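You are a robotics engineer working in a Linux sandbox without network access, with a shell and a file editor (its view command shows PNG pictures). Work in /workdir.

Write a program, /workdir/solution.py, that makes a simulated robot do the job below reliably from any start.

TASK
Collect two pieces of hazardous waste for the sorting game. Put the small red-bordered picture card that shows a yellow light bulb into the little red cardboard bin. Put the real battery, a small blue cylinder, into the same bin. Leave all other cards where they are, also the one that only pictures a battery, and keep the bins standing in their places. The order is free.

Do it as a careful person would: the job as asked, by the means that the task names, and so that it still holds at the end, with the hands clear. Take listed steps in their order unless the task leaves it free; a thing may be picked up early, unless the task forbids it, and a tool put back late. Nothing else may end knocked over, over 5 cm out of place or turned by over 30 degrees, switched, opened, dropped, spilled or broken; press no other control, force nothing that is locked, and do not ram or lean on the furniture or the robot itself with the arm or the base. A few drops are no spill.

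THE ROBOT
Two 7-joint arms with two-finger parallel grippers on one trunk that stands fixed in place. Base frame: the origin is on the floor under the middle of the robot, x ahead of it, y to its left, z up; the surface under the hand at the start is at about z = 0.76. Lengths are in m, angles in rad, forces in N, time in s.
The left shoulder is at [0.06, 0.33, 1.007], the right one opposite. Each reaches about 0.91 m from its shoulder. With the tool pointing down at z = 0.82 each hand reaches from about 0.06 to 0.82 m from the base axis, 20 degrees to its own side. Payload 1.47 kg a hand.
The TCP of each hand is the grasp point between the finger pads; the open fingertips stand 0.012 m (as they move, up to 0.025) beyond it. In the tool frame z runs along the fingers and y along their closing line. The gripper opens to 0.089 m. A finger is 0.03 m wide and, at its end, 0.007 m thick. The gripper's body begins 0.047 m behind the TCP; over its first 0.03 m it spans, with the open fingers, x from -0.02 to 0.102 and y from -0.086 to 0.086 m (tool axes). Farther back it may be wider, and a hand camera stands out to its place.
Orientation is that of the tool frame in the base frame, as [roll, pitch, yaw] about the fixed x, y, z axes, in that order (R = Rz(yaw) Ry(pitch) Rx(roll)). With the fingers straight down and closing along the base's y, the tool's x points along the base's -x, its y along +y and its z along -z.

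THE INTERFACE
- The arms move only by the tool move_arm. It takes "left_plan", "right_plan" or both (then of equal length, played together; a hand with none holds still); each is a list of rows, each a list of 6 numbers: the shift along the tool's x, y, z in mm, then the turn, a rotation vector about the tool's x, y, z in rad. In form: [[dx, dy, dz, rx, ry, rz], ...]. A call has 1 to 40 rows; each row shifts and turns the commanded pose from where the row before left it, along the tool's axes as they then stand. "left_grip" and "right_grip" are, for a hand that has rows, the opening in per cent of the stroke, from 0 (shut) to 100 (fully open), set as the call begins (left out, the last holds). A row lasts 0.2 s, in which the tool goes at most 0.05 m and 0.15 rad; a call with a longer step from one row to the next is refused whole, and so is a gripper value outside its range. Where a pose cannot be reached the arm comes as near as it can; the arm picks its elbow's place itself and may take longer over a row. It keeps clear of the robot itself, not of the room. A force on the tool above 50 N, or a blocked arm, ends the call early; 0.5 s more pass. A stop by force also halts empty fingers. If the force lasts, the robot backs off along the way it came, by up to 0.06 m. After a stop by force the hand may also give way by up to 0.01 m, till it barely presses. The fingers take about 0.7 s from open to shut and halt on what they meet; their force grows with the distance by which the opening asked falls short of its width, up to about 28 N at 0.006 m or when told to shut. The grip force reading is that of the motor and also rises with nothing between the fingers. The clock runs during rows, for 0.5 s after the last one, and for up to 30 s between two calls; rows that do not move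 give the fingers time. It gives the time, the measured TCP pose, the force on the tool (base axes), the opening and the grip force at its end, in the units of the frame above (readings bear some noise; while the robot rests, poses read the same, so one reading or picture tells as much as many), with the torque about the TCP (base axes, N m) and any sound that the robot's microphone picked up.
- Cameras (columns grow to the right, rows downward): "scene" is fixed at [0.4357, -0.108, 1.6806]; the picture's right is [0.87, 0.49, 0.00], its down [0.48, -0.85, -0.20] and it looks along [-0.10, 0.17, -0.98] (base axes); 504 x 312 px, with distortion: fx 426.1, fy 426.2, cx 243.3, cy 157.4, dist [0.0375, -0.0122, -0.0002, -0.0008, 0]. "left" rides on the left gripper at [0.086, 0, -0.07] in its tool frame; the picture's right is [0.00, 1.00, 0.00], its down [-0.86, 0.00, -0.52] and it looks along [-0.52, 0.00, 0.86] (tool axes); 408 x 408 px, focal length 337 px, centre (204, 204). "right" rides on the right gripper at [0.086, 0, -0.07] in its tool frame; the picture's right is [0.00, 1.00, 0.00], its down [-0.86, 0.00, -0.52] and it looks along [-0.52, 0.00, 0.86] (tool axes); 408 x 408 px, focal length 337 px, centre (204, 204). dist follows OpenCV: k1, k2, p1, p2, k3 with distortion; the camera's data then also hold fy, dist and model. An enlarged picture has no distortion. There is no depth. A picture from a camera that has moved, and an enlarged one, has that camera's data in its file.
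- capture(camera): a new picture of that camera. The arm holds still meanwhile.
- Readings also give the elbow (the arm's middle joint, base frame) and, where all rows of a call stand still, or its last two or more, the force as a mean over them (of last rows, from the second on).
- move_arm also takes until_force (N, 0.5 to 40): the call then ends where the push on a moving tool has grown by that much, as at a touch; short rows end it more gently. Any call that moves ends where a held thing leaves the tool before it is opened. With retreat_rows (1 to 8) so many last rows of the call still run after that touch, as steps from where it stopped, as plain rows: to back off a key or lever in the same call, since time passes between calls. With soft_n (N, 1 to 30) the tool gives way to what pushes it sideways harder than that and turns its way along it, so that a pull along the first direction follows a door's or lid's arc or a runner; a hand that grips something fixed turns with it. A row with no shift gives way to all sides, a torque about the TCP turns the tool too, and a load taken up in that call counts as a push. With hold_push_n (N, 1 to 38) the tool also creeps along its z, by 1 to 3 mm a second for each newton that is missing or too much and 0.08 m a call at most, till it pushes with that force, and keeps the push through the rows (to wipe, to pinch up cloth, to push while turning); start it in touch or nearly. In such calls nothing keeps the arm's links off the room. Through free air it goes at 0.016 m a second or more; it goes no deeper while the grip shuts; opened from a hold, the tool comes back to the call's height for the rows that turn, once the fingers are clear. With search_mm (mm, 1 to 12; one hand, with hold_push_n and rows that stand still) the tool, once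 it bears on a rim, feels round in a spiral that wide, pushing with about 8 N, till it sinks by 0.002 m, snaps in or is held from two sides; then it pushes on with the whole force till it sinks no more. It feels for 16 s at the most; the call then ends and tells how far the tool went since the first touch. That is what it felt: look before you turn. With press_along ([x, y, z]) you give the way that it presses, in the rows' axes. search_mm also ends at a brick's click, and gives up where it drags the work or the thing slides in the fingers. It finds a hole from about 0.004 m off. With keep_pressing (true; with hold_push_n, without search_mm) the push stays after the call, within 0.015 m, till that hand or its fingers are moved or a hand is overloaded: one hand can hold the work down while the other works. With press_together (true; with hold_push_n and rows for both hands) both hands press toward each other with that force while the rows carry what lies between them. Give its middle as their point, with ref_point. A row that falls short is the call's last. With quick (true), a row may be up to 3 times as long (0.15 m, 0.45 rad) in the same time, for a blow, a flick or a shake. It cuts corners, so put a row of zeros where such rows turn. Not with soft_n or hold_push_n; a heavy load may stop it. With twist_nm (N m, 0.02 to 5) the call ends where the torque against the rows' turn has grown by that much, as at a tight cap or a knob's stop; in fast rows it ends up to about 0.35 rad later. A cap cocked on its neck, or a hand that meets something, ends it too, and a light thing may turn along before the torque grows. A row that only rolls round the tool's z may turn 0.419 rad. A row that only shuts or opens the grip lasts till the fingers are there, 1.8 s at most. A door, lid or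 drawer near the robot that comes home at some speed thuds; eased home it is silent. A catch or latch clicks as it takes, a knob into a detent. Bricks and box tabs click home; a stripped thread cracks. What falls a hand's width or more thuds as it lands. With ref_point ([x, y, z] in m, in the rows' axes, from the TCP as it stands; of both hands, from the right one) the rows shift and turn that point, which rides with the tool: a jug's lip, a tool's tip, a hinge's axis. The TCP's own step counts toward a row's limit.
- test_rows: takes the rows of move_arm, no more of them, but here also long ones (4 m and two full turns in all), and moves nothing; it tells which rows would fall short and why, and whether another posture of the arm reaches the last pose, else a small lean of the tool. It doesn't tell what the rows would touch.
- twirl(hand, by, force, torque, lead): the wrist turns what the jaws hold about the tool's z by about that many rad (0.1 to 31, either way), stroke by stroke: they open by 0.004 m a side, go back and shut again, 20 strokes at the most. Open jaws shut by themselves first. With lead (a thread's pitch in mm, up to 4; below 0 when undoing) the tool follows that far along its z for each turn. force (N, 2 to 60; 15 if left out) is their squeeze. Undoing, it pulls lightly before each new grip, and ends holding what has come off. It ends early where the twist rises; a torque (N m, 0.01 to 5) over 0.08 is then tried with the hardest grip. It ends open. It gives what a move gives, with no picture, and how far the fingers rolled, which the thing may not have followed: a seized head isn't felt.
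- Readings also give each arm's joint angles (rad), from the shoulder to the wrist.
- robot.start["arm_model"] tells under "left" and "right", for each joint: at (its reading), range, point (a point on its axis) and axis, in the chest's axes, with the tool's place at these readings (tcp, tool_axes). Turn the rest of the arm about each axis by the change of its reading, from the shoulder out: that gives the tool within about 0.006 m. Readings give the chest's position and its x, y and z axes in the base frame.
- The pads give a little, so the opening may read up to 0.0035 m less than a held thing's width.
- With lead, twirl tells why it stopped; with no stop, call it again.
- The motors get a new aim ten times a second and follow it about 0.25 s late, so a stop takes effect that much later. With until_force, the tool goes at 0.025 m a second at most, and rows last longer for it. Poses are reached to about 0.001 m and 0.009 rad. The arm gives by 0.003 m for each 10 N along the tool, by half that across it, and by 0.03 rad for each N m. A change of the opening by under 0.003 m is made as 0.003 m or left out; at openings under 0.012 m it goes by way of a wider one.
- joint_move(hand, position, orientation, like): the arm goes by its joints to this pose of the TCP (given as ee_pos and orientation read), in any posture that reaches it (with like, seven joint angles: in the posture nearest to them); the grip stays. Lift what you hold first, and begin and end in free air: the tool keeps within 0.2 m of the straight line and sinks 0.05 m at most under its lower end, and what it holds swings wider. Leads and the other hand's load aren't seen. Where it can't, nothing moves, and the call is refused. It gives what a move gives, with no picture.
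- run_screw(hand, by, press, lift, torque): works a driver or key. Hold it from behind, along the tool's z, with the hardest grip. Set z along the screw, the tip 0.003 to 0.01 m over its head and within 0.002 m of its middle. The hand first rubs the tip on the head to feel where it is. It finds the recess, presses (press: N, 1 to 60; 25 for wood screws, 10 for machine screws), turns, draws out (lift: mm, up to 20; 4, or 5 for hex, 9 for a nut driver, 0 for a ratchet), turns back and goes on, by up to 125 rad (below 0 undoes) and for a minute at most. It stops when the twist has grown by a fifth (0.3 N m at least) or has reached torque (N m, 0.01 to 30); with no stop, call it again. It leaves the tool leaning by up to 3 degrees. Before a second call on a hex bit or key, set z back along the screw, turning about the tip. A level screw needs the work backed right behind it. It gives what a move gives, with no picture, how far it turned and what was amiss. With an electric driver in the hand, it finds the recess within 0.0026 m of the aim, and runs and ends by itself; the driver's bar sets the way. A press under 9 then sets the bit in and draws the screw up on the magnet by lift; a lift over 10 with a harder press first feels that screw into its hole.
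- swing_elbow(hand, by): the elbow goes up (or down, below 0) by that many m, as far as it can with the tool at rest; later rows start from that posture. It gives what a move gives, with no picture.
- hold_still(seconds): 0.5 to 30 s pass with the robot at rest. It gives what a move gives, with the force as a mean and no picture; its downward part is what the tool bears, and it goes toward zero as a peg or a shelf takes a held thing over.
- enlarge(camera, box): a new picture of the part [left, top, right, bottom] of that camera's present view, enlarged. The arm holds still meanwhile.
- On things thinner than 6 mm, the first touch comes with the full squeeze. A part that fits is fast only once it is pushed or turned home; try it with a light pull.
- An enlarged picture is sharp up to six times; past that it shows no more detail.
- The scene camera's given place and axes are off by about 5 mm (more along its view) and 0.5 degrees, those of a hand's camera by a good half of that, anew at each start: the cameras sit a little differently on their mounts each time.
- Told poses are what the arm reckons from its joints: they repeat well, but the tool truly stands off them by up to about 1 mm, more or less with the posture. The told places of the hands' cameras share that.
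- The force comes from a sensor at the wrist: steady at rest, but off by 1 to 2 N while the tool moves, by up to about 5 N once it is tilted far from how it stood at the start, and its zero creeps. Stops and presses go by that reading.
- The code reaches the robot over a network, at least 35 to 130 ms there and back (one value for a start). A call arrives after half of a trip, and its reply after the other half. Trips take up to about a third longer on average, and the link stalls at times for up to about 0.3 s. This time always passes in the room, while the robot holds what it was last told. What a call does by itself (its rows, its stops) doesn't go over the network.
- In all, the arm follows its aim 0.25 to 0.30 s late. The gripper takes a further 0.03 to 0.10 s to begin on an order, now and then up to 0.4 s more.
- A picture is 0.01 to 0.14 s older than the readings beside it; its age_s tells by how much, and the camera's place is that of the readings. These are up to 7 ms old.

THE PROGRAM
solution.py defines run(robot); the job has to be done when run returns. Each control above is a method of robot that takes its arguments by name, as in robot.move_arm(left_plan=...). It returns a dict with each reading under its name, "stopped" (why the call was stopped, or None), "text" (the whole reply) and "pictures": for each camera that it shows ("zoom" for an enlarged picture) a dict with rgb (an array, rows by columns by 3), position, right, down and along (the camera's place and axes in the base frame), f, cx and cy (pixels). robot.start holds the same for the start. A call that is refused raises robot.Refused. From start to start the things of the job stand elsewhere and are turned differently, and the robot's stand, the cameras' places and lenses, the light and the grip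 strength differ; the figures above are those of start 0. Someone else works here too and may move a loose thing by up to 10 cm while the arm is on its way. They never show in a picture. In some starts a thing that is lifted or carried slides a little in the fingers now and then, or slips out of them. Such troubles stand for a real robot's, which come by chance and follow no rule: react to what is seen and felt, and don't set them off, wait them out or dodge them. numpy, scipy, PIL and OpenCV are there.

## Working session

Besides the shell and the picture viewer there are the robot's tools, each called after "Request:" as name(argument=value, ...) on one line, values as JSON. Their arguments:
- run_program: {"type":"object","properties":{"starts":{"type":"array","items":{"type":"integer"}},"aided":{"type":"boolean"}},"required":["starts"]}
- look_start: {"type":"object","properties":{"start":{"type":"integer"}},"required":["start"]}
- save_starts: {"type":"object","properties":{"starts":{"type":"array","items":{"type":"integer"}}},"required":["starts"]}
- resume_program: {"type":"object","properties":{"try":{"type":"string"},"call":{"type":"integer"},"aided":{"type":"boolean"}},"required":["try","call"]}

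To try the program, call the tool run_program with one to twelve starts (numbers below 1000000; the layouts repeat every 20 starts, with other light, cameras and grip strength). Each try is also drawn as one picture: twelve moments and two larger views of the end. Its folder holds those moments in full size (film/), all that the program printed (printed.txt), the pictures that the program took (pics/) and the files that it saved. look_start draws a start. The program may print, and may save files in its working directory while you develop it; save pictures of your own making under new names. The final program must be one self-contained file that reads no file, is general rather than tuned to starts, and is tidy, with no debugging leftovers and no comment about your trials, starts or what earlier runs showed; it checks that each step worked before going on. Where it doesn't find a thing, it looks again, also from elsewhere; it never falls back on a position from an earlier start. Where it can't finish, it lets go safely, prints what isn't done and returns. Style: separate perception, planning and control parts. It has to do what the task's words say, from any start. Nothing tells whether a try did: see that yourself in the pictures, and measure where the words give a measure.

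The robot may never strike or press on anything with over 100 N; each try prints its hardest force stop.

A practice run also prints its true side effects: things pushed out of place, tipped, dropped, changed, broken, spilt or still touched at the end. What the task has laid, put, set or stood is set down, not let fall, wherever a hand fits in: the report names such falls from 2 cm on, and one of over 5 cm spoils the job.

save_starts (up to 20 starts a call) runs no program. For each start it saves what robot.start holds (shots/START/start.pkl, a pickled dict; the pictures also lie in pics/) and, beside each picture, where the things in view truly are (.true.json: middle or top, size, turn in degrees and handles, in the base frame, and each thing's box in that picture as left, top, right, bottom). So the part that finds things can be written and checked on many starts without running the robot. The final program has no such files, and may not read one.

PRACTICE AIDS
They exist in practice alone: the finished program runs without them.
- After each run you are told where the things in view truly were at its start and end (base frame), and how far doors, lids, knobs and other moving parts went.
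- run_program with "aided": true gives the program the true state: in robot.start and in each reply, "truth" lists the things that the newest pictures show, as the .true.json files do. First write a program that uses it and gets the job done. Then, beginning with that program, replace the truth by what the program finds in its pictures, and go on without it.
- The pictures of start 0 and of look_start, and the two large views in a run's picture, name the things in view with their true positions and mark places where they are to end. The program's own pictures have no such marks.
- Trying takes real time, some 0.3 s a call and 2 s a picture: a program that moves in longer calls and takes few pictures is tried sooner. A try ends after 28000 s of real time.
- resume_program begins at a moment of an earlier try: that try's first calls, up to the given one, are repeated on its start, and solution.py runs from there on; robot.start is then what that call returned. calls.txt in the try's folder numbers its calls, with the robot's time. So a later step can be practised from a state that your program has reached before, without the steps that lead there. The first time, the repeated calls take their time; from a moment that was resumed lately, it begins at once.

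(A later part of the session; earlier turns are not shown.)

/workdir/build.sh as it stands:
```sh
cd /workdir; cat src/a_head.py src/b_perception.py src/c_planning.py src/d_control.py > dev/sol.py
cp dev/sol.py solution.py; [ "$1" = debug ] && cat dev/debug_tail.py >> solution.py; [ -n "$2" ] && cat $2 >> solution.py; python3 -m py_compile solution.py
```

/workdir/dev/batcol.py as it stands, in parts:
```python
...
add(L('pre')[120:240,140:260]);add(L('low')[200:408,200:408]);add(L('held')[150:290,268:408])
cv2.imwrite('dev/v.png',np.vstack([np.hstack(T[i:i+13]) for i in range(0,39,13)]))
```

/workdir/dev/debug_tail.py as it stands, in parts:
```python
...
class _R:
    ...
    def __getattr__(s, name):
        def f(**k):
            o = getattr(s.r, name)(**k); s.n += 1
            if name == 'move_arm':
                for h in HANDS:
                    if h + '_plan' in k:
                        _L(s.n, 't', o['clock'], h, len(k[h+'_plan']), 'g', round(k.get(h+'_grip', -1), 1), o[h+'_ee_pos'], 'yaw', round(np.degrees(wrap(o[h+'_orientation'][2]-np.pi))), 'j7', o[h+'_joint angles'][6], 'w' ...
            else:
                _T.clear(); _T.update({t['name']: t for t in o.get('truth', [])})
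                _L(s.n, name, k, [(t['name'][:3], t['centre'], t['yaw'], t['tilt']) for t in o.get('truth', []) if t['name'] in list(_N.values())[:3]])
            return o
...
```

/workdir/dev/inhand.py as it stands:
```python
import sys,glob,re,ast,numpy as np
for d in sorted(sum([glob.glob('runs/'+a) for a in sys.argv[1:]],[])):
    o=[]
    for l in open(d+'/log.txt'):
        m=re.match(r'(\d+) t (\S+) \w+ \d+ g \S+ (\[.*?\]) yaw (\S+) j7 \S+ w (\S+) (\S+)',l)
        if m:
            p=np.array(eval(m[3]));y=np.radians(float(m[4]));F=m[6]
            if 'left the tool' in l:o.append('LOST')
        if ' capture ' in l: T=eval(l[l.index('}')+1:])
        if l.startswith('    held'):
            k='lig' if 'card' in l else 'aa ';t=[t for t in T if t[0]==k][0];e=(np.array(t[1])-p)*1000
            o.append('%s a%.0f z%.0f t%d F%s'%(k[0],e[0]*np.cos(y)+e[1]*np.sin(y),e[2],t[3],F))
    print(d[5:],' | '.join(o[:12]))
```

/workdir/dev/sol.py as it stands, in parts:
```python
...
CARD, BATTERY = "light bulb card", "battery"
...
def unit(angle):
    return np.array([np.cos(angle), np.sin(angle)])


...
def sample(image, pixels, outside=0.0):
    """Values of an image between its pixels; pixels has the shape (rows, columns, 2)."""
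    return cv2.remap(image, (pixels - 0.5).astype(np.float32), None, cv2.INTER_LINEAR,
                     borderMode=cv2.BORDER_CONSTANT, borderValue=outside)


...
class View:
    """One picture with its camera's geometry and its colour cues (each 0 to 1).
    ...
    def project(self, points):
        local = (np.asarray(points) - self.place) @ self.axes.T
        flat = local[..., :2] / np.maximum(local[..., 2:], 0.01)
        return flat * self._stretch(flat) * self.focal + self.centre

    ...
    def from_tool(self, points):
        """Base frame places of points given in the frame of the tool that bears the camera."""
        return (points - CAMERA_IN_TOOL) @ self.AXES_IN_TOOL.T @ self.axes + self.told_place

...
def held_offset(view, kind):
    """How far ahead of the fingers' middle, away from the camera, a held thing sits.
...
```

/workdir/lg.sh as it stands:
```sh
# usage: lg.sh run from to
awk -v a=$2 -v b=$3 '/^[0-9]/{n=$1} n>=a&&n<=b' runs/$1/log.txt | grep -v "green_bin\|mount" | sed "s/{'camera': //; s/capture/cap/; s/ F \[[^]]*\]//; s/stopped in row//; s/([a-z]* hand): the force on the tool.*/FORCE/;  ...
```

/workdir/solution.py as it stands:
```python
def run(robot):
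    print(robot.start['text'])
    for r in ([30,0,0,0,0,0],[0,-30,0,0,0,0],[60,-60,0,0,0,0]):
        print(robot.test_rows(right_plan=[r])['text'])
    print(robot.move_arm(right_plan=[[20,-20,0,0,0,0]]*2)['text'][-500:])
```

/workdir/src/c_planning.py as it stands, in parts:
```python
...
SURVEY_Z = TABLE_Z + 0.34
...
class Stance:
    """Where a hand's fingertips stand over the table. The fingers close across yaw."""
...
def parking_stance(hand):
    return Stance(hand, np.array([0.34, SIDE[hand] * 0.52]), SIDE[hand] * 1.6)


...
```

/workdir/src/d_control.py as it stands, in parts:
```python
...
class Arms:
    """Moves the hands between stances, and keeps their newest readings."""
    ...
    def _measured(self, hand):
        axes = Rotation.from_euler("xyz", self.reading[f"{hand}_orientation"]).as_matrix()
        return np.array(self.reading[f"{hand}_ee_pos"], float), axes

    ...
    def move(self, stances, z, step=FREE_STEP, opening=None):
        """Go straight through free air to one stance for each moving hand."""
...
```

```bash
cd /workdir && sed -i "s/'j7', o\[h+'_joint angles'\]\[6\]/'j7', o[h+'_joint angles'][6], 'J', [round(x,1) for x in o[h+'_joint angles'][:3]]/" dev/debug_tail.py && sed -i "s/j7 \\\\S+ w/j7 .*? w/" dev/inhand.py && cat > dev/probe1.py <<'E'

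def run(robot):
    arms = Arms(robot)
    def show(tag):
        r = arms.reading
        print(tag, r['clock'], r['right_ee_pos'], r['right_joint angles'], r['right_elbow'])
    arms.move([parking_stance('left')], SURVEY_Z-0.05)
    def tour():
        for xy, yaw, z in (((.6,-.2),-1.5,.9),((.56,.06),-1.5,.84),((.42,-.33),-1.5,.84),((.56,.06),-2.5,.84),((.34,-.52),-1.6,1.05),((.56,.06),-3.5,.84),((.44,-.22),0,1.1),((.56,.06),-1.5,.84),((.42,-.4),-5.5,.84),((.56,.06),-4.5,.84),((.5,-.2),-1.5,1.0)):
            try: arms.move([Stance('right', np.array(xy), yaw)], z)
            except Setback as s: print(s)
            show('move')
    tour()
    p, a = arms.aim['right']
    r = robot.joint_move(hand='right', position=[float(x) for x in p], orientation=arms.reading['right_orientation'], like=[0.3,0.4,0,1.4,0,1.5,arms.reading['right_joint angles'][6]])
    print(r['text'][-400:])
    arms.reading = r; arms.aim['right'] = arms._measured('right'); show('joint')
    tour()
E
sh build.sh x dev/probe1.py
```

```text
(no output)
```

Request:
run_program(starts=[7], aided=true)

```text
start 7: the program ran to its end; ended at 99 s after 24 calls; force stops 0; side effects: none; picture: runs/010_start7/film.png
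truly, at the start (base frame, m): light bulb card middle [0.624, -0.418, 0.761], turned -8.0 degrees; red hazardous waste bin middle [0.615, -0.219, 0.785], turned 47.0 degrees; aa battery middle [0.58, 0.181, 0.767], turned 14.0 degrees; green recycling bin middle [0.699, 0.1, 0.785], turned -90.0 degrees
truly, at the end (base frame, m): light bulb card middle [0.624, -0.418, 0.761], turned -8.0 degrees; red hazardous waste bin middle [0.615, -0.219, 0.785], turned 47.0 degrees; aa battery middle [0.58, 0.181, 0.767], turned 14.0 degrees; green recycling bin middle [0.699, 0.1, 0.785], turned -90.0 degrees; banana peel card middle [0.845, -0.125, 0.762], turned -59.0 degrees
24] [1.309, -1.475, -0.745, 2.091, -0.99, 2.196, -1.047] [0.0201, -0.617, 1.0729]
move 22.7 [0.5604, 0.0597, 0.8513] [3.063, -1.154, -1.836, 1.347, -1.098, 1.429, 1.538] [0.3371, -0.3009, 1.113]
move 28.7 [0.4407, -0.2198, 1.1102] [2.304, -1.297, -0.801, 1.785, -1.042, 2.211, -1.909] [0.27, -0.5071, 1.121]
move 32.5 [0.5605, 0.0596, 0.8507] [3.03, -1.356, -1.583, 1.342, -1.361, 1.609, -0.405] [0.3501, -0.31, 1.0689]
move 40.1 [0.4203, -0.4004, 0.8521] [1.314, -1.11, -1.365, 2.473, -1.127, 1.335, 3.0] [0.0439, -0.5921, 1.147]
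move 44.1 [0.5595, 0.0597, 0.8508] [3.056, -1.173, -1.808, 1.351, -1.127, 1.447, 2.546] [0.338, -0.303, 1.1089]
move 50.3 [0.4996, -0.1996, 1.0119] [2.257, -1.309, -1.08, 1.868, -1.152, 1.944, -0.513] [0.271, -0.5149, 1.1068]
ight_ee_pos: [0.4997, -0.1994, 1.0124]
right_orientation: [-3.14, 0.005, 1.639]
right_force: [0.2, 0.4, 0.1]
right_ft_torque: [-0.06, 0.03, 0.0]
right_width: 0.0889
right_grip_force: 0.1
right_joint angles: [0.744, -0.066, -0.44, 1.977, -0.035, 1.227, -1.323]
right_elbow: [0.0959, -0.328, 1.3031]
chest position: [-0.0, 0.0001, 1.0069]
chest axes: [[1.0, 0.0, 0.0], [0.0, 1.0, 0.0], [0.0, 0.0, 1.0]]
joint 52.9 [0.4997, -0.1994, 1.0124] [0.744, -0.066, -0.44, 1.977, -0.035, 1.227, -1.323] [0.0959, -0.328, 1.3031]
move 54.5 [0.6001, -0.1999, 0.9117] [0.625, 0.365, -0.442, 1.768, 0.173, 1.049, -1.518] [0.1939, -0.2609, 1.2641]
move 56.6 [0.559, 0.0606, 0.8531] [0.881, 0.689, -0.298, 1.422, 0.215, 1.061, -1.101] [0.2148, -0.166, 1.201]
move 60.2 [0.4211, -0.3306, 0.8522] [0.628, -0.215, -0.639, 2.59, -0.188, 0.735, -1.501] [0.061, -0.368, 1.302]
move 63.9 [0.5597, 0.0595, 0.8528] [0.913, 0.698, -0.347, 1.421, 0.253, 1.07, -0.124] [0.2122, -0.1621, 1.1999]
move 68.7 [0.3412, -0.52, 1.0615] [0.576, -0.796, -0.792, 2.18, -0.532, 1.585, -1.593] [-0.0731, -0.4609, 1.2379]
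move 73.5 [0.5603, 0.0597, 0.8541] [0.871, 0.691, -0.288, 1.415, 0.208, 1.068, 0.902] [0.217, -0.1669, 1.201]
move 80.3 [0.4404, -0.2207, 1.1112] [0.635, -0.286, -0.297, 1.908, -0.079, 1.504, -2.787] [0.041, -0.363, 1.302]
move 83.3 [0.5597, 0.0603, 0.8525] [0.812, 0.677, -0.202, 1.429, 0.143, 1.047, -1.065] [0.222, -0.175, 1.203]
move 90.1 [0.4202, -0.4008, 0.8509] [0.623, -0.223, -0.827, 2.573, -0.241, 0.735, 2.34] [0.0579, -0.3788, 1.3011]
move 93.2 [0.5592, 0.0597, 0.8518] [0.92, 0.703, -0.354, 1.419, 0.258, 1.072, 1.88] [0.212, -0.1599, 1.1989]
move 98.7 [0.5, -0.2004, 1.012] [0.485, -0.065, -0.194, 1.981, -0.01, 1.222, -1.344] [0.094, -0.3241, 1.303]
```

```bash
cd /workdir && head -8 runs/010_start7/printed.txt; python3 -c "
import pickle
for i in range(20):
    s=pickle.load(open(f'shots/{i}/start.pkl','rb'))
    print(i,s['left_ee_pos'],s['left_joint angles'],s['right_joint angles'])
"
```

```text
move 7.0 [0.5997, -0.2001, 0.9119] [2.529, -0.562, -2.107, 1.747, -0.534, 1.145, -1.054] [0.232, -0.3961, 1.241]
move 9.1 [0.5594, 0.0612, 0.8521] [3.06, -1.147, -1.841, 1.358, -1.091, 1.417, -0.464] [0.3361, -0.302, 1.115]
move 11.9 [0.4196, -0.3299, 0.8524] [1.482, -1.138, -1.347, 2.498, -1.133, 1.349, -0.806] [0.0878, -0.595, 1.1401]
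move 14.7 [0.5609, 0.0598, 0.8517] [3.061, -1.155, -1.833, 1.349, -1.103, 1.431, 0.538] [0.3368, -0.3013, 1.1129]
move 18.7 [0.3402, -0.5191, 1.0624] [1.309, -1.475, -0.745, 2.091, -0.99, 2.196, -1.047] [0.0201, -0.617, 1.0729]
move 22.7 [0.5604, 0.0597, 0.8513] [3.063, -1.154, -1.836, 1.347, -1.098, 1.429, 1.538] [0.3371, -0.3009, 1.113]
move 28.7 [0.4407, -0.2198, 1.1102] [2.304, -1.297, -0.801, 1.785, -1.042, 2.211, -1.909] [0.27, -0.5071, 1.121]
move 32.5 [0.5605, 0.0596, 0.8507] [3.03, -1.356, -1.583, 1.342, -1.361, 1.609, -0.405] [0.3501, -0.31, 1.0689]
0 [0.36, 0.1536, 1.1015] [1.061, -0.478, -0.394, 2.068, -0.178, 1.522, -2.426] [0.988, -0.377, -0.319, 1.932, -0.115, 1.569, -2.456]
1 [0.4482, 0.1148, 1.0525] [0.475, -0.12, 0.03, 1.929, 0.003, 1.335, -2.639] [1.075, -0.651, -0.726, 2.204, -0.417, 1.466, -2.634]
2 [0.3576, 0.16, 1.1298] [1.201, -0.508, -0.48, 1.983, -0.227, 1.616, -2.379] [0.688, -0.218, -0.024, 1.819, -0.009, 1.541, -2.477]
3 [0.4364, 0.1542, 1.0544] [0.703, -0.223, -0.236, 2.019, -0.054, 1.34, -2.658] [1.405, -0.571, -0.834, 2.155, -0.419, 1.407, -2.41]
4 [0.3573, 0.1606, 1.0925] [1.073, -0.511, -0.412, 2.114, -0.197, 1.504, -2.419] [1.393, -0.571, -0.805, 2.098, -0.403, 1.468, -2.424]
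5 [0.386, 0.0657, 1.1249] [0.648, -0.183, 0.03, 1.784, 0.005, 1.539, -2.466] [1.304, -0.86, -0.649, 2.058, -0.489, 1.801, -2.417]
6 [0.3908, 0.2473, 1.0498] [0.81, -0.531, -0.44, 2.244, -0.22, 1.391, -2.677] [-0.623, -0.267, 0.033, 2.03, 0.009, 1.377, 2.548]
7 [0.4568, 0.0742, 1.0369] [0.483, -0.023, 0.089, 1.864, 0.002, 1.302, -2.569] [1.508, -0.805, -0.897, 2.094, -0.599, 1.614, -2.379]
8 [0.4258, 0.1816, 1.0821] [0.675, -0.295, -0.244, 2.004, -0.072, 1.424, -2.691] [1.068, -0.415, -0.384, 1.969, -0.152, 1.56, -2.428]
9 [0.3712, 0.1252, 1.1142] [0.925, -0.361, -0.271, 1.963, -0.094, 1.525, -2.466] [1.288, -0.74, -0.738, 2.206, -0.471, 1.534, -2.426]
10 [0.3715, 0.1238, 1.0692] [0.908, -0.374, -0.264, 2.103, -0.098, 1.4, -2.466] [1.141, -0.328, -0.618, 1.988, -0.188, 1.428, -2.564]
11 [0.3608, 0.1525, 1.1072] [1.065, -0.471, -0.396, 2.047, -0.176, 1.534, -2.426] [-0.916, -0.267, 0.145, 1.979, 0.038, 1.426, 2.36]
12 [0.3845, 0.2578, 1.1205] [1.475, -0.808, -0.745, 2.012, -0.524, 1.756, -2.34] [1.007, -0.185, -0.49, 2.04, -0.093, 1.269, -2.592]
13 [0.3663, 0.138, 1.1233] [1.126, -0.422, -0.426, 1.96, -0.171, 1.569, -2.409] [1.604, -0.616, -1.049, 2.07, -0.531, 1.433, -2.414]
14 [0.4076, 0.2189, 1.1015] [1.489, -0.656, -0.808, 2.002, -0.461, 1.62, -2.372] [-0.81, -0.272, 0.168, 2.056, 0.045, 1.353, 2.484]
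15 [0.4378, 0.1498, 1.0562] [0.705, -0.213, -0.232, 2.004, -0.051, 1.346, -2.655] [1.351, -0.653, -0.749, 2.08, -0.426, 1.573, -2.428]
16 [0.3528, 0.1698, 1.0969] [1.07, -0.543, -0.412, 2.119, -0.208, 1.527, -2.421] [1.131, -0.496, -0.438, 2.016, -0.202, 1.58, -2.403]
17 [0.3854, 0.0687, 1.1267] [0.578, -0.187, 0.087, 1.782, 0.016, 1.548, -2.48] [1.381, -0.588, -0.761, 2.007, -0.394, 1.583, -2.436]
18 [0.3682, 0.133, 1.1072] [1.061, -0.41, -0.382, 2.007, -0.148, 1.515, -2.424] [1.375, -0.6, -0.768, 2.044, -0.403, 1.557, -2.431]
19 [0.3653, 0.1407, 1.0892] [1.07, -0.443, -0.398, 2.08, -0.169, 1.475, -2.419] [1.443, -0.408, -0.88, 2.124, -0.323, 1.3, -2.447]
```

```bash
cd /workdir && sh build.sh debug && cat > dev/held.py <<'E'
import sys,glob,pickle,numpy as np,cv2
sys.path.insert(0,'dev')
from sol import *
def items(pats,kind):
    name={CARD:'light bulb card',BATTERY:'aa battery'}[kind]
    for f in sorted(sum([glob.glob('runs/%s/v*.pkl'%p) for p in pats],[])):
        pic,op,mount,T=pickle.load(open(f,'rb'))
        if name in T and op and T[name]['centre'][2]>.8:
            v=View(pic,op,mount); tcp=v.from_tool(np.zeros((1,3)))[0]; fw=v.from_tool(np.array([[-1.,0,0]]))[0]-tcp
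            yield f,pic,v,(np.array(T[name]['centre'])-tcp)@fw
if __name__=='__main__':
    ims=[]
    kind=BATTERY if sys.argv[1]=='b' else CARD
    for f,pic,v,a in items(sys.argv[2:],kind):
        h=held_offset(v,kind)
        im=np.ascontiguousarray(pic['rgb'][130:408,104:304]).copy()
        cv2.putText(im,'%s %.0f %s'%(f.split('start')[1][:7],a*1000,'%.0f'%(h*1000) if h is not None else None),(2,14),0,.45,(255,255,0),1)
        ims.append(im)
    print(len(ims))
    ims=ims[::max(1,len(ims)//32)][:32]
    while len(ims)%8: ims.append(ims[0]*0)
    cv2.imwrite('dev/v.png',np.vstack([np.hstack(ims[i:i+8]) for i in range(0,len(ims),8)])[...,::-1])
E
python3 dev/held.py b '007*' '008*'
```

```text
69
```

View /workdir/dev/v.png

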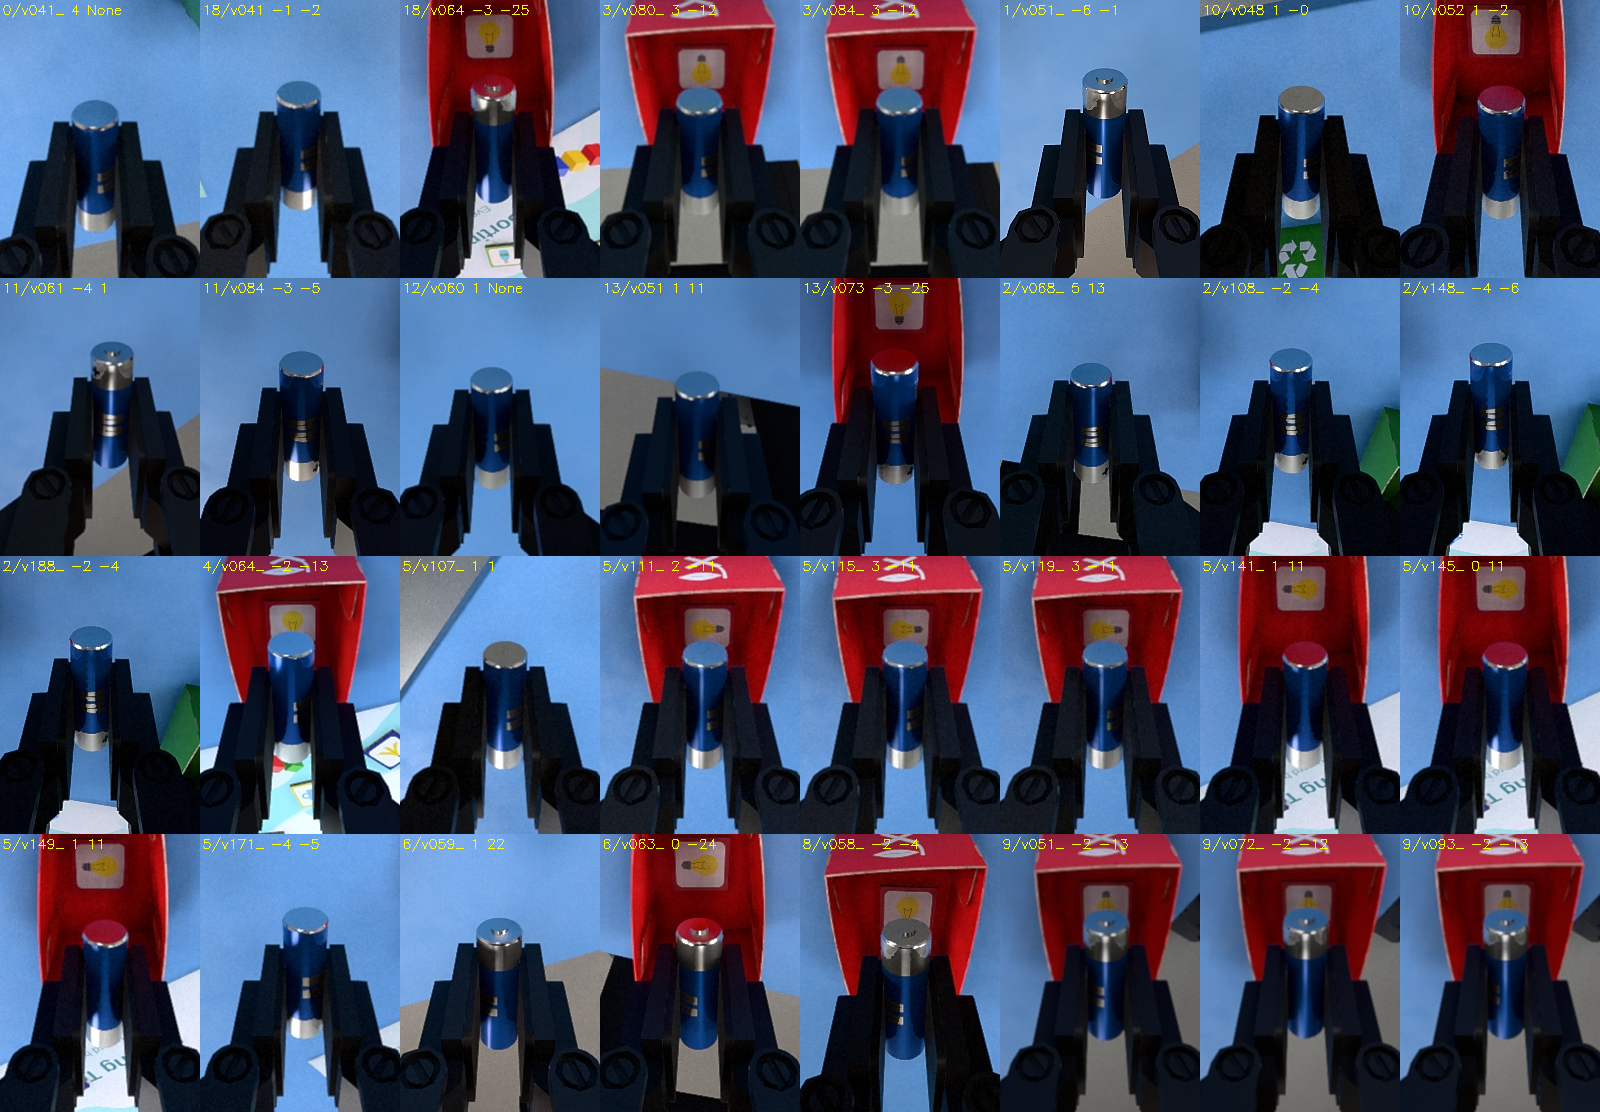

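```bash
cd /workdir && cat > dev/prof.py <<'E'
import sys,glob,pickle,numpy as np,cv2
sys.path.insert(0,'dev')
from sol import *
rows=[]
fs=sorted(glob.glob('runs/00[78]*/v*.pkl'))
for f in fs:
    pic,op,mount,T=pickle.load(open(f,'rb'))
    t=T.get('aa battery')
    if not t or not op: continue
    v=View(pic,op,mount); c=np.array(t['centre'])
    if np.linalg.norm(v.place-c)>.3: continue
    rb=T.get('red hazardous waste bin')
    if rb and np.linalg.norm(np.array(rb['centre'])-c)<.04: continue
    ax=np.append(unit(np.radians(t['yaw'])),0)
    up=v.place-c; up-=ax*(up@ax); up/=np.linalg.norm(up); sd=np.cross(ax,up)
    s=np.arange(-.04,.04,.0005)
    P=c+s[None,:,None]*ax+np.array([(np.cos(a)*up+np.sin(a)*sd)*.0072 for a in np.linspace(-.7,.7,9)])[:,None]
    px=v.project(P)
    if sample(np.ones_like(v.r),px).min()<1: continue
    rgb=np.stack([sample(x,px) for x in (v.r,v.g,v.b)],-1)
    n=np.repeat(sample(v.navy,px)[...,None]*255,3,2);p=np.repeat(sample(v.pale,px)[...,None]*255,3,2)
    r=np.hstack([rgb,n,p]); 
    rows.append(np.vstack([r,r[:1]*0+[255,0,0]]))
print(len(rows), T['aa battery'])
rows=rows[::max(1,len(rows)//100)][:100]
im=np.vstack(rows).astype(np.uint8)
im=cv2.resize(im,None,fx=3,fy=1,interpolation=0)
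for k in range(3):
    for x in (30,50,110,130): im[::4,(k*160+x)*3]=[0,255,0]
cv2.imwrite('dev/v.png',im[...,::-1])
E
python3 dev/prof.py
```

```text
216 {'name': 'aa battery', 'centre': [0.485, -0.096, 0.839], 'size': [0.05, 0.014, 0.015], 'yaw': 125.0, 'tilt': 12, 'foot_top_z': [0.831, 0.848]}
```

View /workdir/dev/v.png

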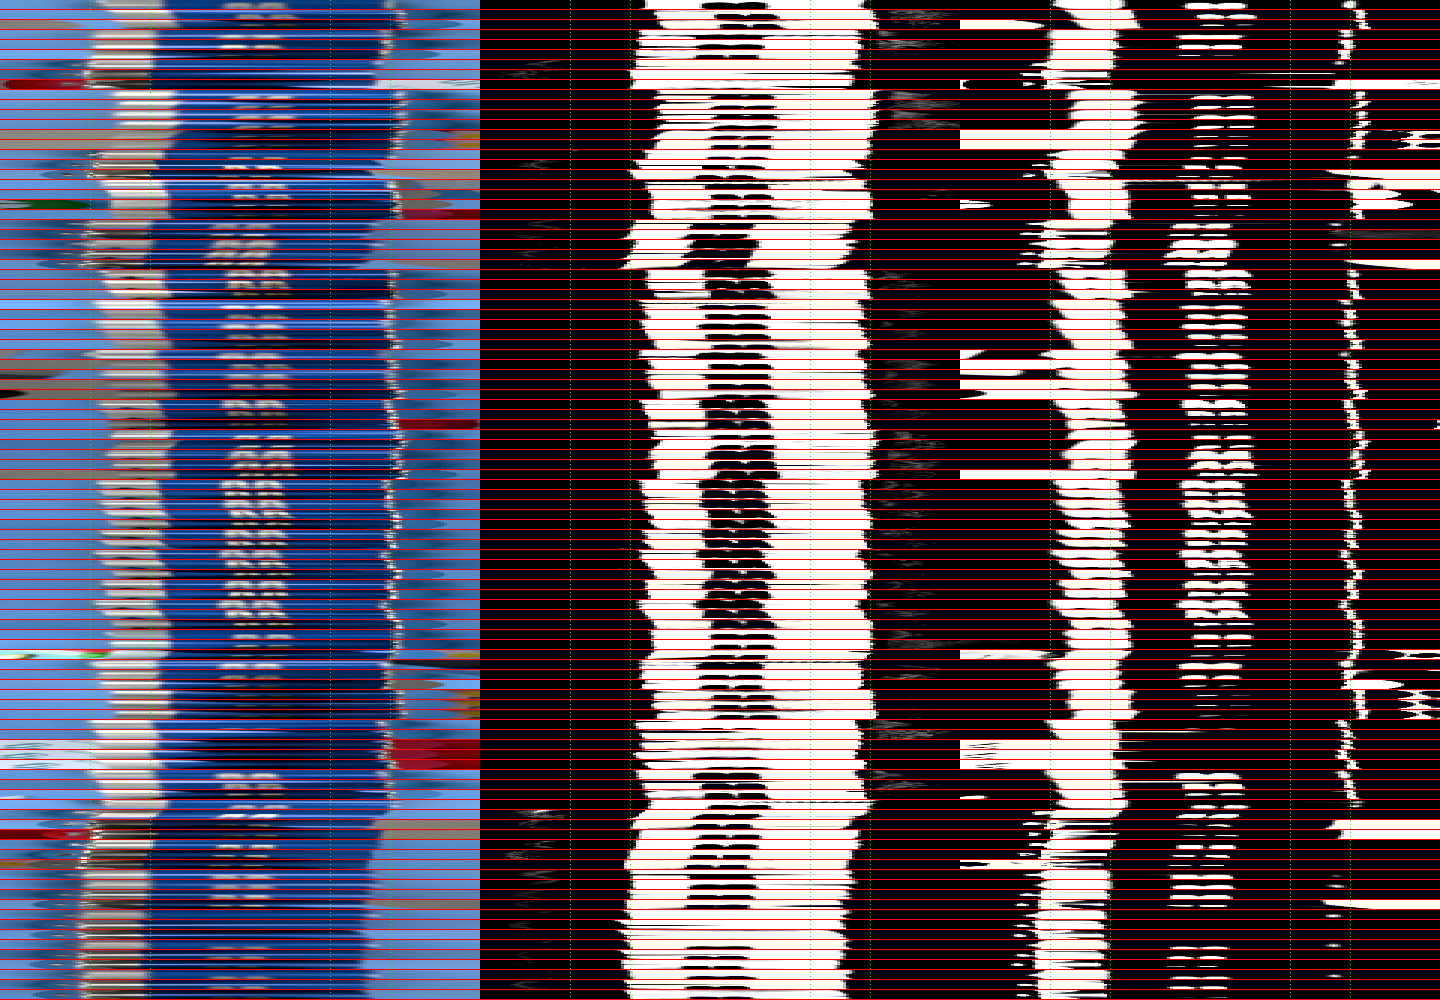

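```bash
cd /workdir && sh lg.sh 008_start5 12 95 | grep -v "see red\|see batt" | cut -c1-130; cat runs/008_start5/printed.txt
```

```text
12 t 17.8 right 5 .524 -.1676 .8583 yaw -79 j7 -1.155 w .0429 .1   
13 t 19.0 right 3 g 100.0 .5246 -.1678 .9272 yaw -79 j7 -1.267 w .0889 .0   
14 cap right lig .527 -.068 .761 -82.0 0 red .652 -.307 .785 55.0 0 aa  .448 .057 .767 124.0 0
15 t 22.4 right 13 g 100.0 .5243 -.1676 .9269 yaw -169 j7 .257 w .0889 .0   
16 cap right lig .527 -.068 .761 -82.0 0 red .652 -.307 .785 55.0 0 aa  .448 .057 .767 124.0 0
    see card  .5283 -.0683 7 score .78 camz 1.00 ERR -1.2 .6 -.5
17 t 24.0 right 4 g 48.4 .5292 -.0681 .859 yaw -172 j7 .735 w .0424 .1   
18 t 25.0 right 2 g 48.4 .5286 -.0684 .8587 yaw -172 j7 .731 w .0424 .1   
19 cap right lig .527 -.068 .761 -82.0 0 red .652 -.307 .785 55.0 0 aa  .448 .057 .767 124.0 0
    see card  .5284 -.0678 7 score .81 camz .93 ERR -1.5 -.0 -.6
20 t 28.4 right 13 .5282 -.0684 .8078 yaw -172 j7 .819 w .0424 .1   
21 cap right lig .527 -.068 .761 -82.0 0 red .652 -.307 .785 55.0 0 aa  .448 .057 .767 124.0 0
    see card  .5291 -.0677 8 score .79 camz .88 ERR -2.2 -.0 -.5
22 t 30.1 right 5 .5293 -.0681 .7901 yaw -172 j7 .848 w .0424 .1   
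23 cap right lig .527 -.068 .761 -82.0 0 red .652 -.307 .785 55.0 0 aa  .448 .057 .767 124.0 0
    see card  .5288 -.0679 8 score .75 camz .86 ERR -1.8 .1 -.5
24 t 32.5 right 12 .5291 -.068 .7844 yaw -172 j7 .878 w .0424 .2  8 FORCE
25 t 33.4 right 1 .5293 -.068 .7852 yaw -172 j7 .867 w .0424 .1   
26 t 34.6 right 2 g 32.1 .5294 -.068 .7854 yaw -173 j7 .874 w .0299 2.5   
27 t 36.6 right 7 .5299 -.0679 .8597 yaw -173 j7 .798 w .0299 .1   
28 t 37.8 right 3 g 100.0 .53 -.0688 .9278 yaw -173 j7 .73 w .0884 .1   
29 cap right lig .528 -.058 .761 -68.0 0 red .652 -.307 .785 55.0 0 aa  .448 .057 .767 124.0 0
    see card  .5294 -.0582 22 score .77 camz 1.00 ERR -1.4 .4 .0
    see card  .4194 -.2527 0 score .24 camz 1.00 ERR 130.9 180.4 -22.1
30 t 39.2 right 3 g 48.4 .5296 -.058 .8588 yaw -158 j7 .581 w .0429 .1   
31 t 40.2 right 2 g 48.4 .5295 -.0584 .859 yaw -158 j7 .583 w .0429 .0   
32 cap right lig .528 -.058 .761 -68.0 0 red .652 -.307 .785 55.0 0 aa  .448 .057 .767 124.0 0
    see card  .5298 -.0581 22 score .78 camz .93 ERR -1.7 .7 -.2
33 t 43.5 right 13 .5295 -.0584 .8074 yaw -158 j7 .632 w .0429 .0   
34 cap right lig .528 -.058 .761 -68.0 0 red .652 -.307 .785 55.0 0 aa  .448 .057 .767 124.0 0
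    see card  .5299 -.0579 22 score .79 camz .88 ERR -1.8 .7 -.1
35 t 45.3 right 5 .5305 -.0581 .7902 yaw -158 j7 .649 w .0429 .0   
36 cap right lig .528 -.058 .761 -68.0 0 red .652 -.307 .785 55.0 0 aa  .448 .057 .767 124.0 0
    see card  .53  -.058 22 score .76 camz .86 ERR -1.9 .8 .1
37 t 47.5 right 12 .5305 -.0588 .7841 yaw -158 j7 .654 w .0429 .0  8 FORCE
38 t 49.1 right 1 .5299 -.0577 .7863 yaw -158 j7 .653 w .0429 .1   
39 t 51.0 right 2 g 32.1 .5306 -.0571 .7879 yaw -158 j7 .654 w .0283 .0   
40 t 53.0 right 2 g 48.4 .5295 -.0574 .7849 yaw -158 j7 .651 w .0432 .1   
41 t 55.0 right 7 .53 -.0582 .8581 yaw -158 j7 .588 w .0432 .1   
42 t 56.2 right 3 g 100.0 .5293 -.0576 .9266 yaw -158 j7 .527 w .0889 .0   
43 cap right lig .53 -.062 .761 -68.0 0 red .652 -.307 .785 55.0 0 aa  .448 .057 .767 124.0 0
    see card  .5311 -.0624 22 score .77 camz .99 ERR -.9 .8 -.2
44 t 57.7 right 2 g 48.4 .5304 -.0622 .8582 yaw -158 j7 .586 w .0437 .1   
45 t 58.7 right 2 g 48.4 .5305 -.0623 .8583 yaw -158 j7 .586 w .0437 .0   
46 cap right lig .53 -.062 .761 -68.0 0 red .652 -.307 .785 55.0 0 aa  .448 .057 .767 124.0 0
    see card  .5314 -.0621 22 score .80 camz .93 ERR -1.3 .7 -.2
47 t 62.0 right 13 .5308 -.0622 .8074 yaw -158 j7 .63 w .0437 .0   
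48 cap right lig .53 -.062 .761 -68.0 0 red .652 -.307 .785 55.0 0 aa  .448 .057 .767 124.0 0
    see card  .5318 -.0622 22 score .78 camz .88 ERR -1.6 .9 -.2
49 t 63.8 right 5 .5314 -.0626 .7893 yaw -158 j7 .648 w .0437 .0   
50 cap right lig .53 -.062 .761 -68.0 0 red .652 -.307 .785 55.0 0 aa  .448 .057 .767 124.0 0
    see card  .5318 -.062  22 score .74 camz .86 ERR -1.7 .7 -.3
51 t 66.0 right 11 .5317 -.0629 .7842 yaw -158 j7 .653 w .0432 .1  7 FORCE
52 t 66.9 right 1 .5319 -.0622 .7843 yaw -158 j7 .658 w .0432 .1   
53 t 68.1 right 2 g 32.1 .532 -.0617 .7853 yaw -158 j7 .656 w .0299 3.0   
54 t 70.0 right 7 .5321 -.0619 .8596 yaw -158 j7 .595 w .0299 3.1   
55 cap right lig .53 -.062 .836 -69.0 0 red .652 -.307 .785 55.0 0 aa  .448 .057 .767 124.0 0
    held light bulb card 2.0816681711721685e-17
56 t 71.7 right 12 .5797 -.1607 .8603 yaw -145 j7 .171 w .0283 .0  5 right hand: the held thing left the tool
57 t 73.2 right 2 g 100.0 .5796 -.1605 .9273 yaw -145 j7 .122 w .0889 .0   
58 cap right lig .561 -.124 .761 -59.0 0 red .652 -.307 .785 55.0 0 aa  .448 .057 .767 124.0 0
    see card  .5626 -.1246 31 score .79 camz 1.00 ERR -.9 1.4 -.1
59 t 74.7 right 3 g 48.4 .5626 -.1245 .8587 yaw -149 j7 .318 w .0432 .1   
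60 t 75.7 right 2 g 48.4 .5625 -.1246 .8587 yaw -149 j7 .316 w .0432 .0   
61 cap right lig .561 -.124 .761 -59.0 0 red .652 -.307 .785 55.0 0 aa  .448 .057 .767 124.0 0
    see card  .5626 -.1242 31 score .82 camz .93 ERR -1.2 1.0 -.0
62 t 79.0 right 13 .5627 -.1241 .8081 yaw -149 j7 .361 w .0432 .2   
63 cap right lig .561 -.124 .761 -59.0 0 red .652 -.307 .785 55.0 0 aa  .448 .057 .767 124.0 0
    see card  .5626 -.124  31 score .80 camz .88 ERR -1.4 .8 -.2
64 t 80.8 right 5 .5631 -.1247 .7898 yaw -149 j7 .384 w .0432 .1   
65 cap right lig .561 -.124 .761 -59.0 0 red .652 -.307 .785 55.0 0 aa  .448 .057 .767 124.0 0
    see card  .5632 -.124  31 score .78 camz .86 ERR -1.8 1.2 -.4
66 t 83.5 right 12 .5628 -.1246 .7843 yaw -149 j7 .389 w .0432 .1  10 FORCE
67 t 84.2 right 1 .562 -.1238 .7853 yaw -149 j7 .393 w .0432 .0   
68 t 85.4 right 2 g 32.1 .5628 -.1241 .7855 yaw -149 j7 .391 w .0299 3.3   
69 t 87.4 right 7 .5625 -.1244 .8602 yaw -149 j7 .328 w .0299 3.1   
70 cap right lig .561 -.124 .836 -59.0 0 red .652 -.307 .785 55.0 0 aa  .448 .057 .767 124.0 0
    held light bulb card -.0004999999999999796
71 t 88.8 right 9 .5953 -.1916 .8598 yaw -141 j7 .04 w .0283 .1  4 right hand: the held thing left the tool
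72 t 90.3 right 3 g 100.0 .5949 -.1915 .9273 yaw -140 j7 -.007 w .0889 .1   
73 cap right lig .577 -.156 .761 -56.0 0 red .652 -.307 .785 55.0 0 aa  .448 .057 .767 124.0 0
    see card  .578  -.1565 34 score .77 camz 1.00 ERR -.4 1.0 -.2
74 t 91.8 right 3 g 48.4 .579 -.1567 .8584 yaw -146 j7 .215 w .0432 .0   
75 t 92.8 right 2 g 48.4 .5787 -.1568 .8584 yaw -146 j7 .215 w .0432 .1   
76 cap right lig .577 -.156 .761 -56.0 0 red .652 -.307 .785 55.0 0 aa  .448 .057 .767 124.0 0
    see card  .5781 -.156  34 score .81 camz .93 ERR -.9 .7 .2
77 t 96.1 right 13 .5781 -.1567 .8079 yaw -146 j7 .251 w .0432 .1   
78 cap right lig .577 -.156 .761 -56.0 0 red .652 -.307 .785 55.0 0 aa  .448 .057 .767 124.0 0
    see card  .5779 -.156  34 score .77 camz .88 ERR -.8 .5 .2
79 t 97.8 right 5 .5774 -.1562 .7898 yaw -146 j7 .271 w .0432 .0   
80 cap right lig .577 -.156 .761 -56.0 0 red .652 -.307 .785 55.0 0 aa  .448 .057 .767 124.0 0
    see card  .5783 -.1557 34 score .77 camz .86 ERR -1.2 .5 .1
81 t 100.5 right 12 .5783 -.1565 .784 yaw -146 j7 .269 w .0432 .0  9 FORCE
82 t 101.3 right 1 .5774 -.1561 .7852 yaw -146 j7 .278 w .0432 .1   
83 t 102.5 right 2 g 32.1 .5774 -.1558 .7857 yaw -146 j7 .278 w .0299 3.2   
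84 t 104.5 right 7 .5769 -.155 .8597 yaw -146 j7 .218 w .0299 3.3   
85 cap right lig .577 -.155 .835 -56.0 0 red .652 -.307 .785 55.0 0 aa  .448 .057 .767 124.0 0
    held light bulb card -.0004999999999999796
86 t 106.5 right 7 .6529 -.3102 .8598 yaw -125 j7 -.442 w .0299 3.9   
87 cap right lig .653 -.31 .836 -35.0 0 red .652 -.307 .785 55.0 0 aa  .448 .057 .767 124.0 0
    held light bulb card -.0004999999999999796
88 t 107.5 right 1 .6524 -.3096 .8522 yaw -125 j7 -.442 w .0299 3.5   
89 t 111.5 right 17 .6523 -.3102 .7874 yaw -125 j7 -.398 w .0299 3.7   
90 t 112.7 right 2 g 40.0 .6523 -.3102 .7875 yaw -125 j7 -.398 w .0356 .1   
91 t 114.6 right 7 .6527 -.3097 .86 yaw -125 j7 -.447 w .0356 .0   
92 t 115.8 right 2 g 100.0 .6516 -.3087 .9277 yaw -124 j7 -.496 w .0884 .1   
93 cap right lig .652 -.31 .763 -35.0 0 red .652 -.307 .785 55.0 0 aa  .448 .057 .767 124.0 0
    in bin light bulb card True
94 t 119.0 right 11 g 100.0 .4475 .0535 .9281 yaw -124 j7 .243 w .0884 .1   
95 cap right lig .652 -.31 .763 -35.0 0 red .652 -.307 .785 55.0 0 aa  .448 .057 .767 124.0 0
Setback: the light bulb card has moved
Setback: the light bulb card slipped out
Setback: the fingers didn't close on the light bulb card
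Setback: a move ended early (stopped in row 5 (right hand): the held thing left the tool; the commanded pose is now the measured one)
Setback: a move ended early (stopped in row 4 (right hand): the held thing left the tool; the commanded pose is now the measured one)
The light bulb card is in the red bin.
The battery is in the red bin.
```

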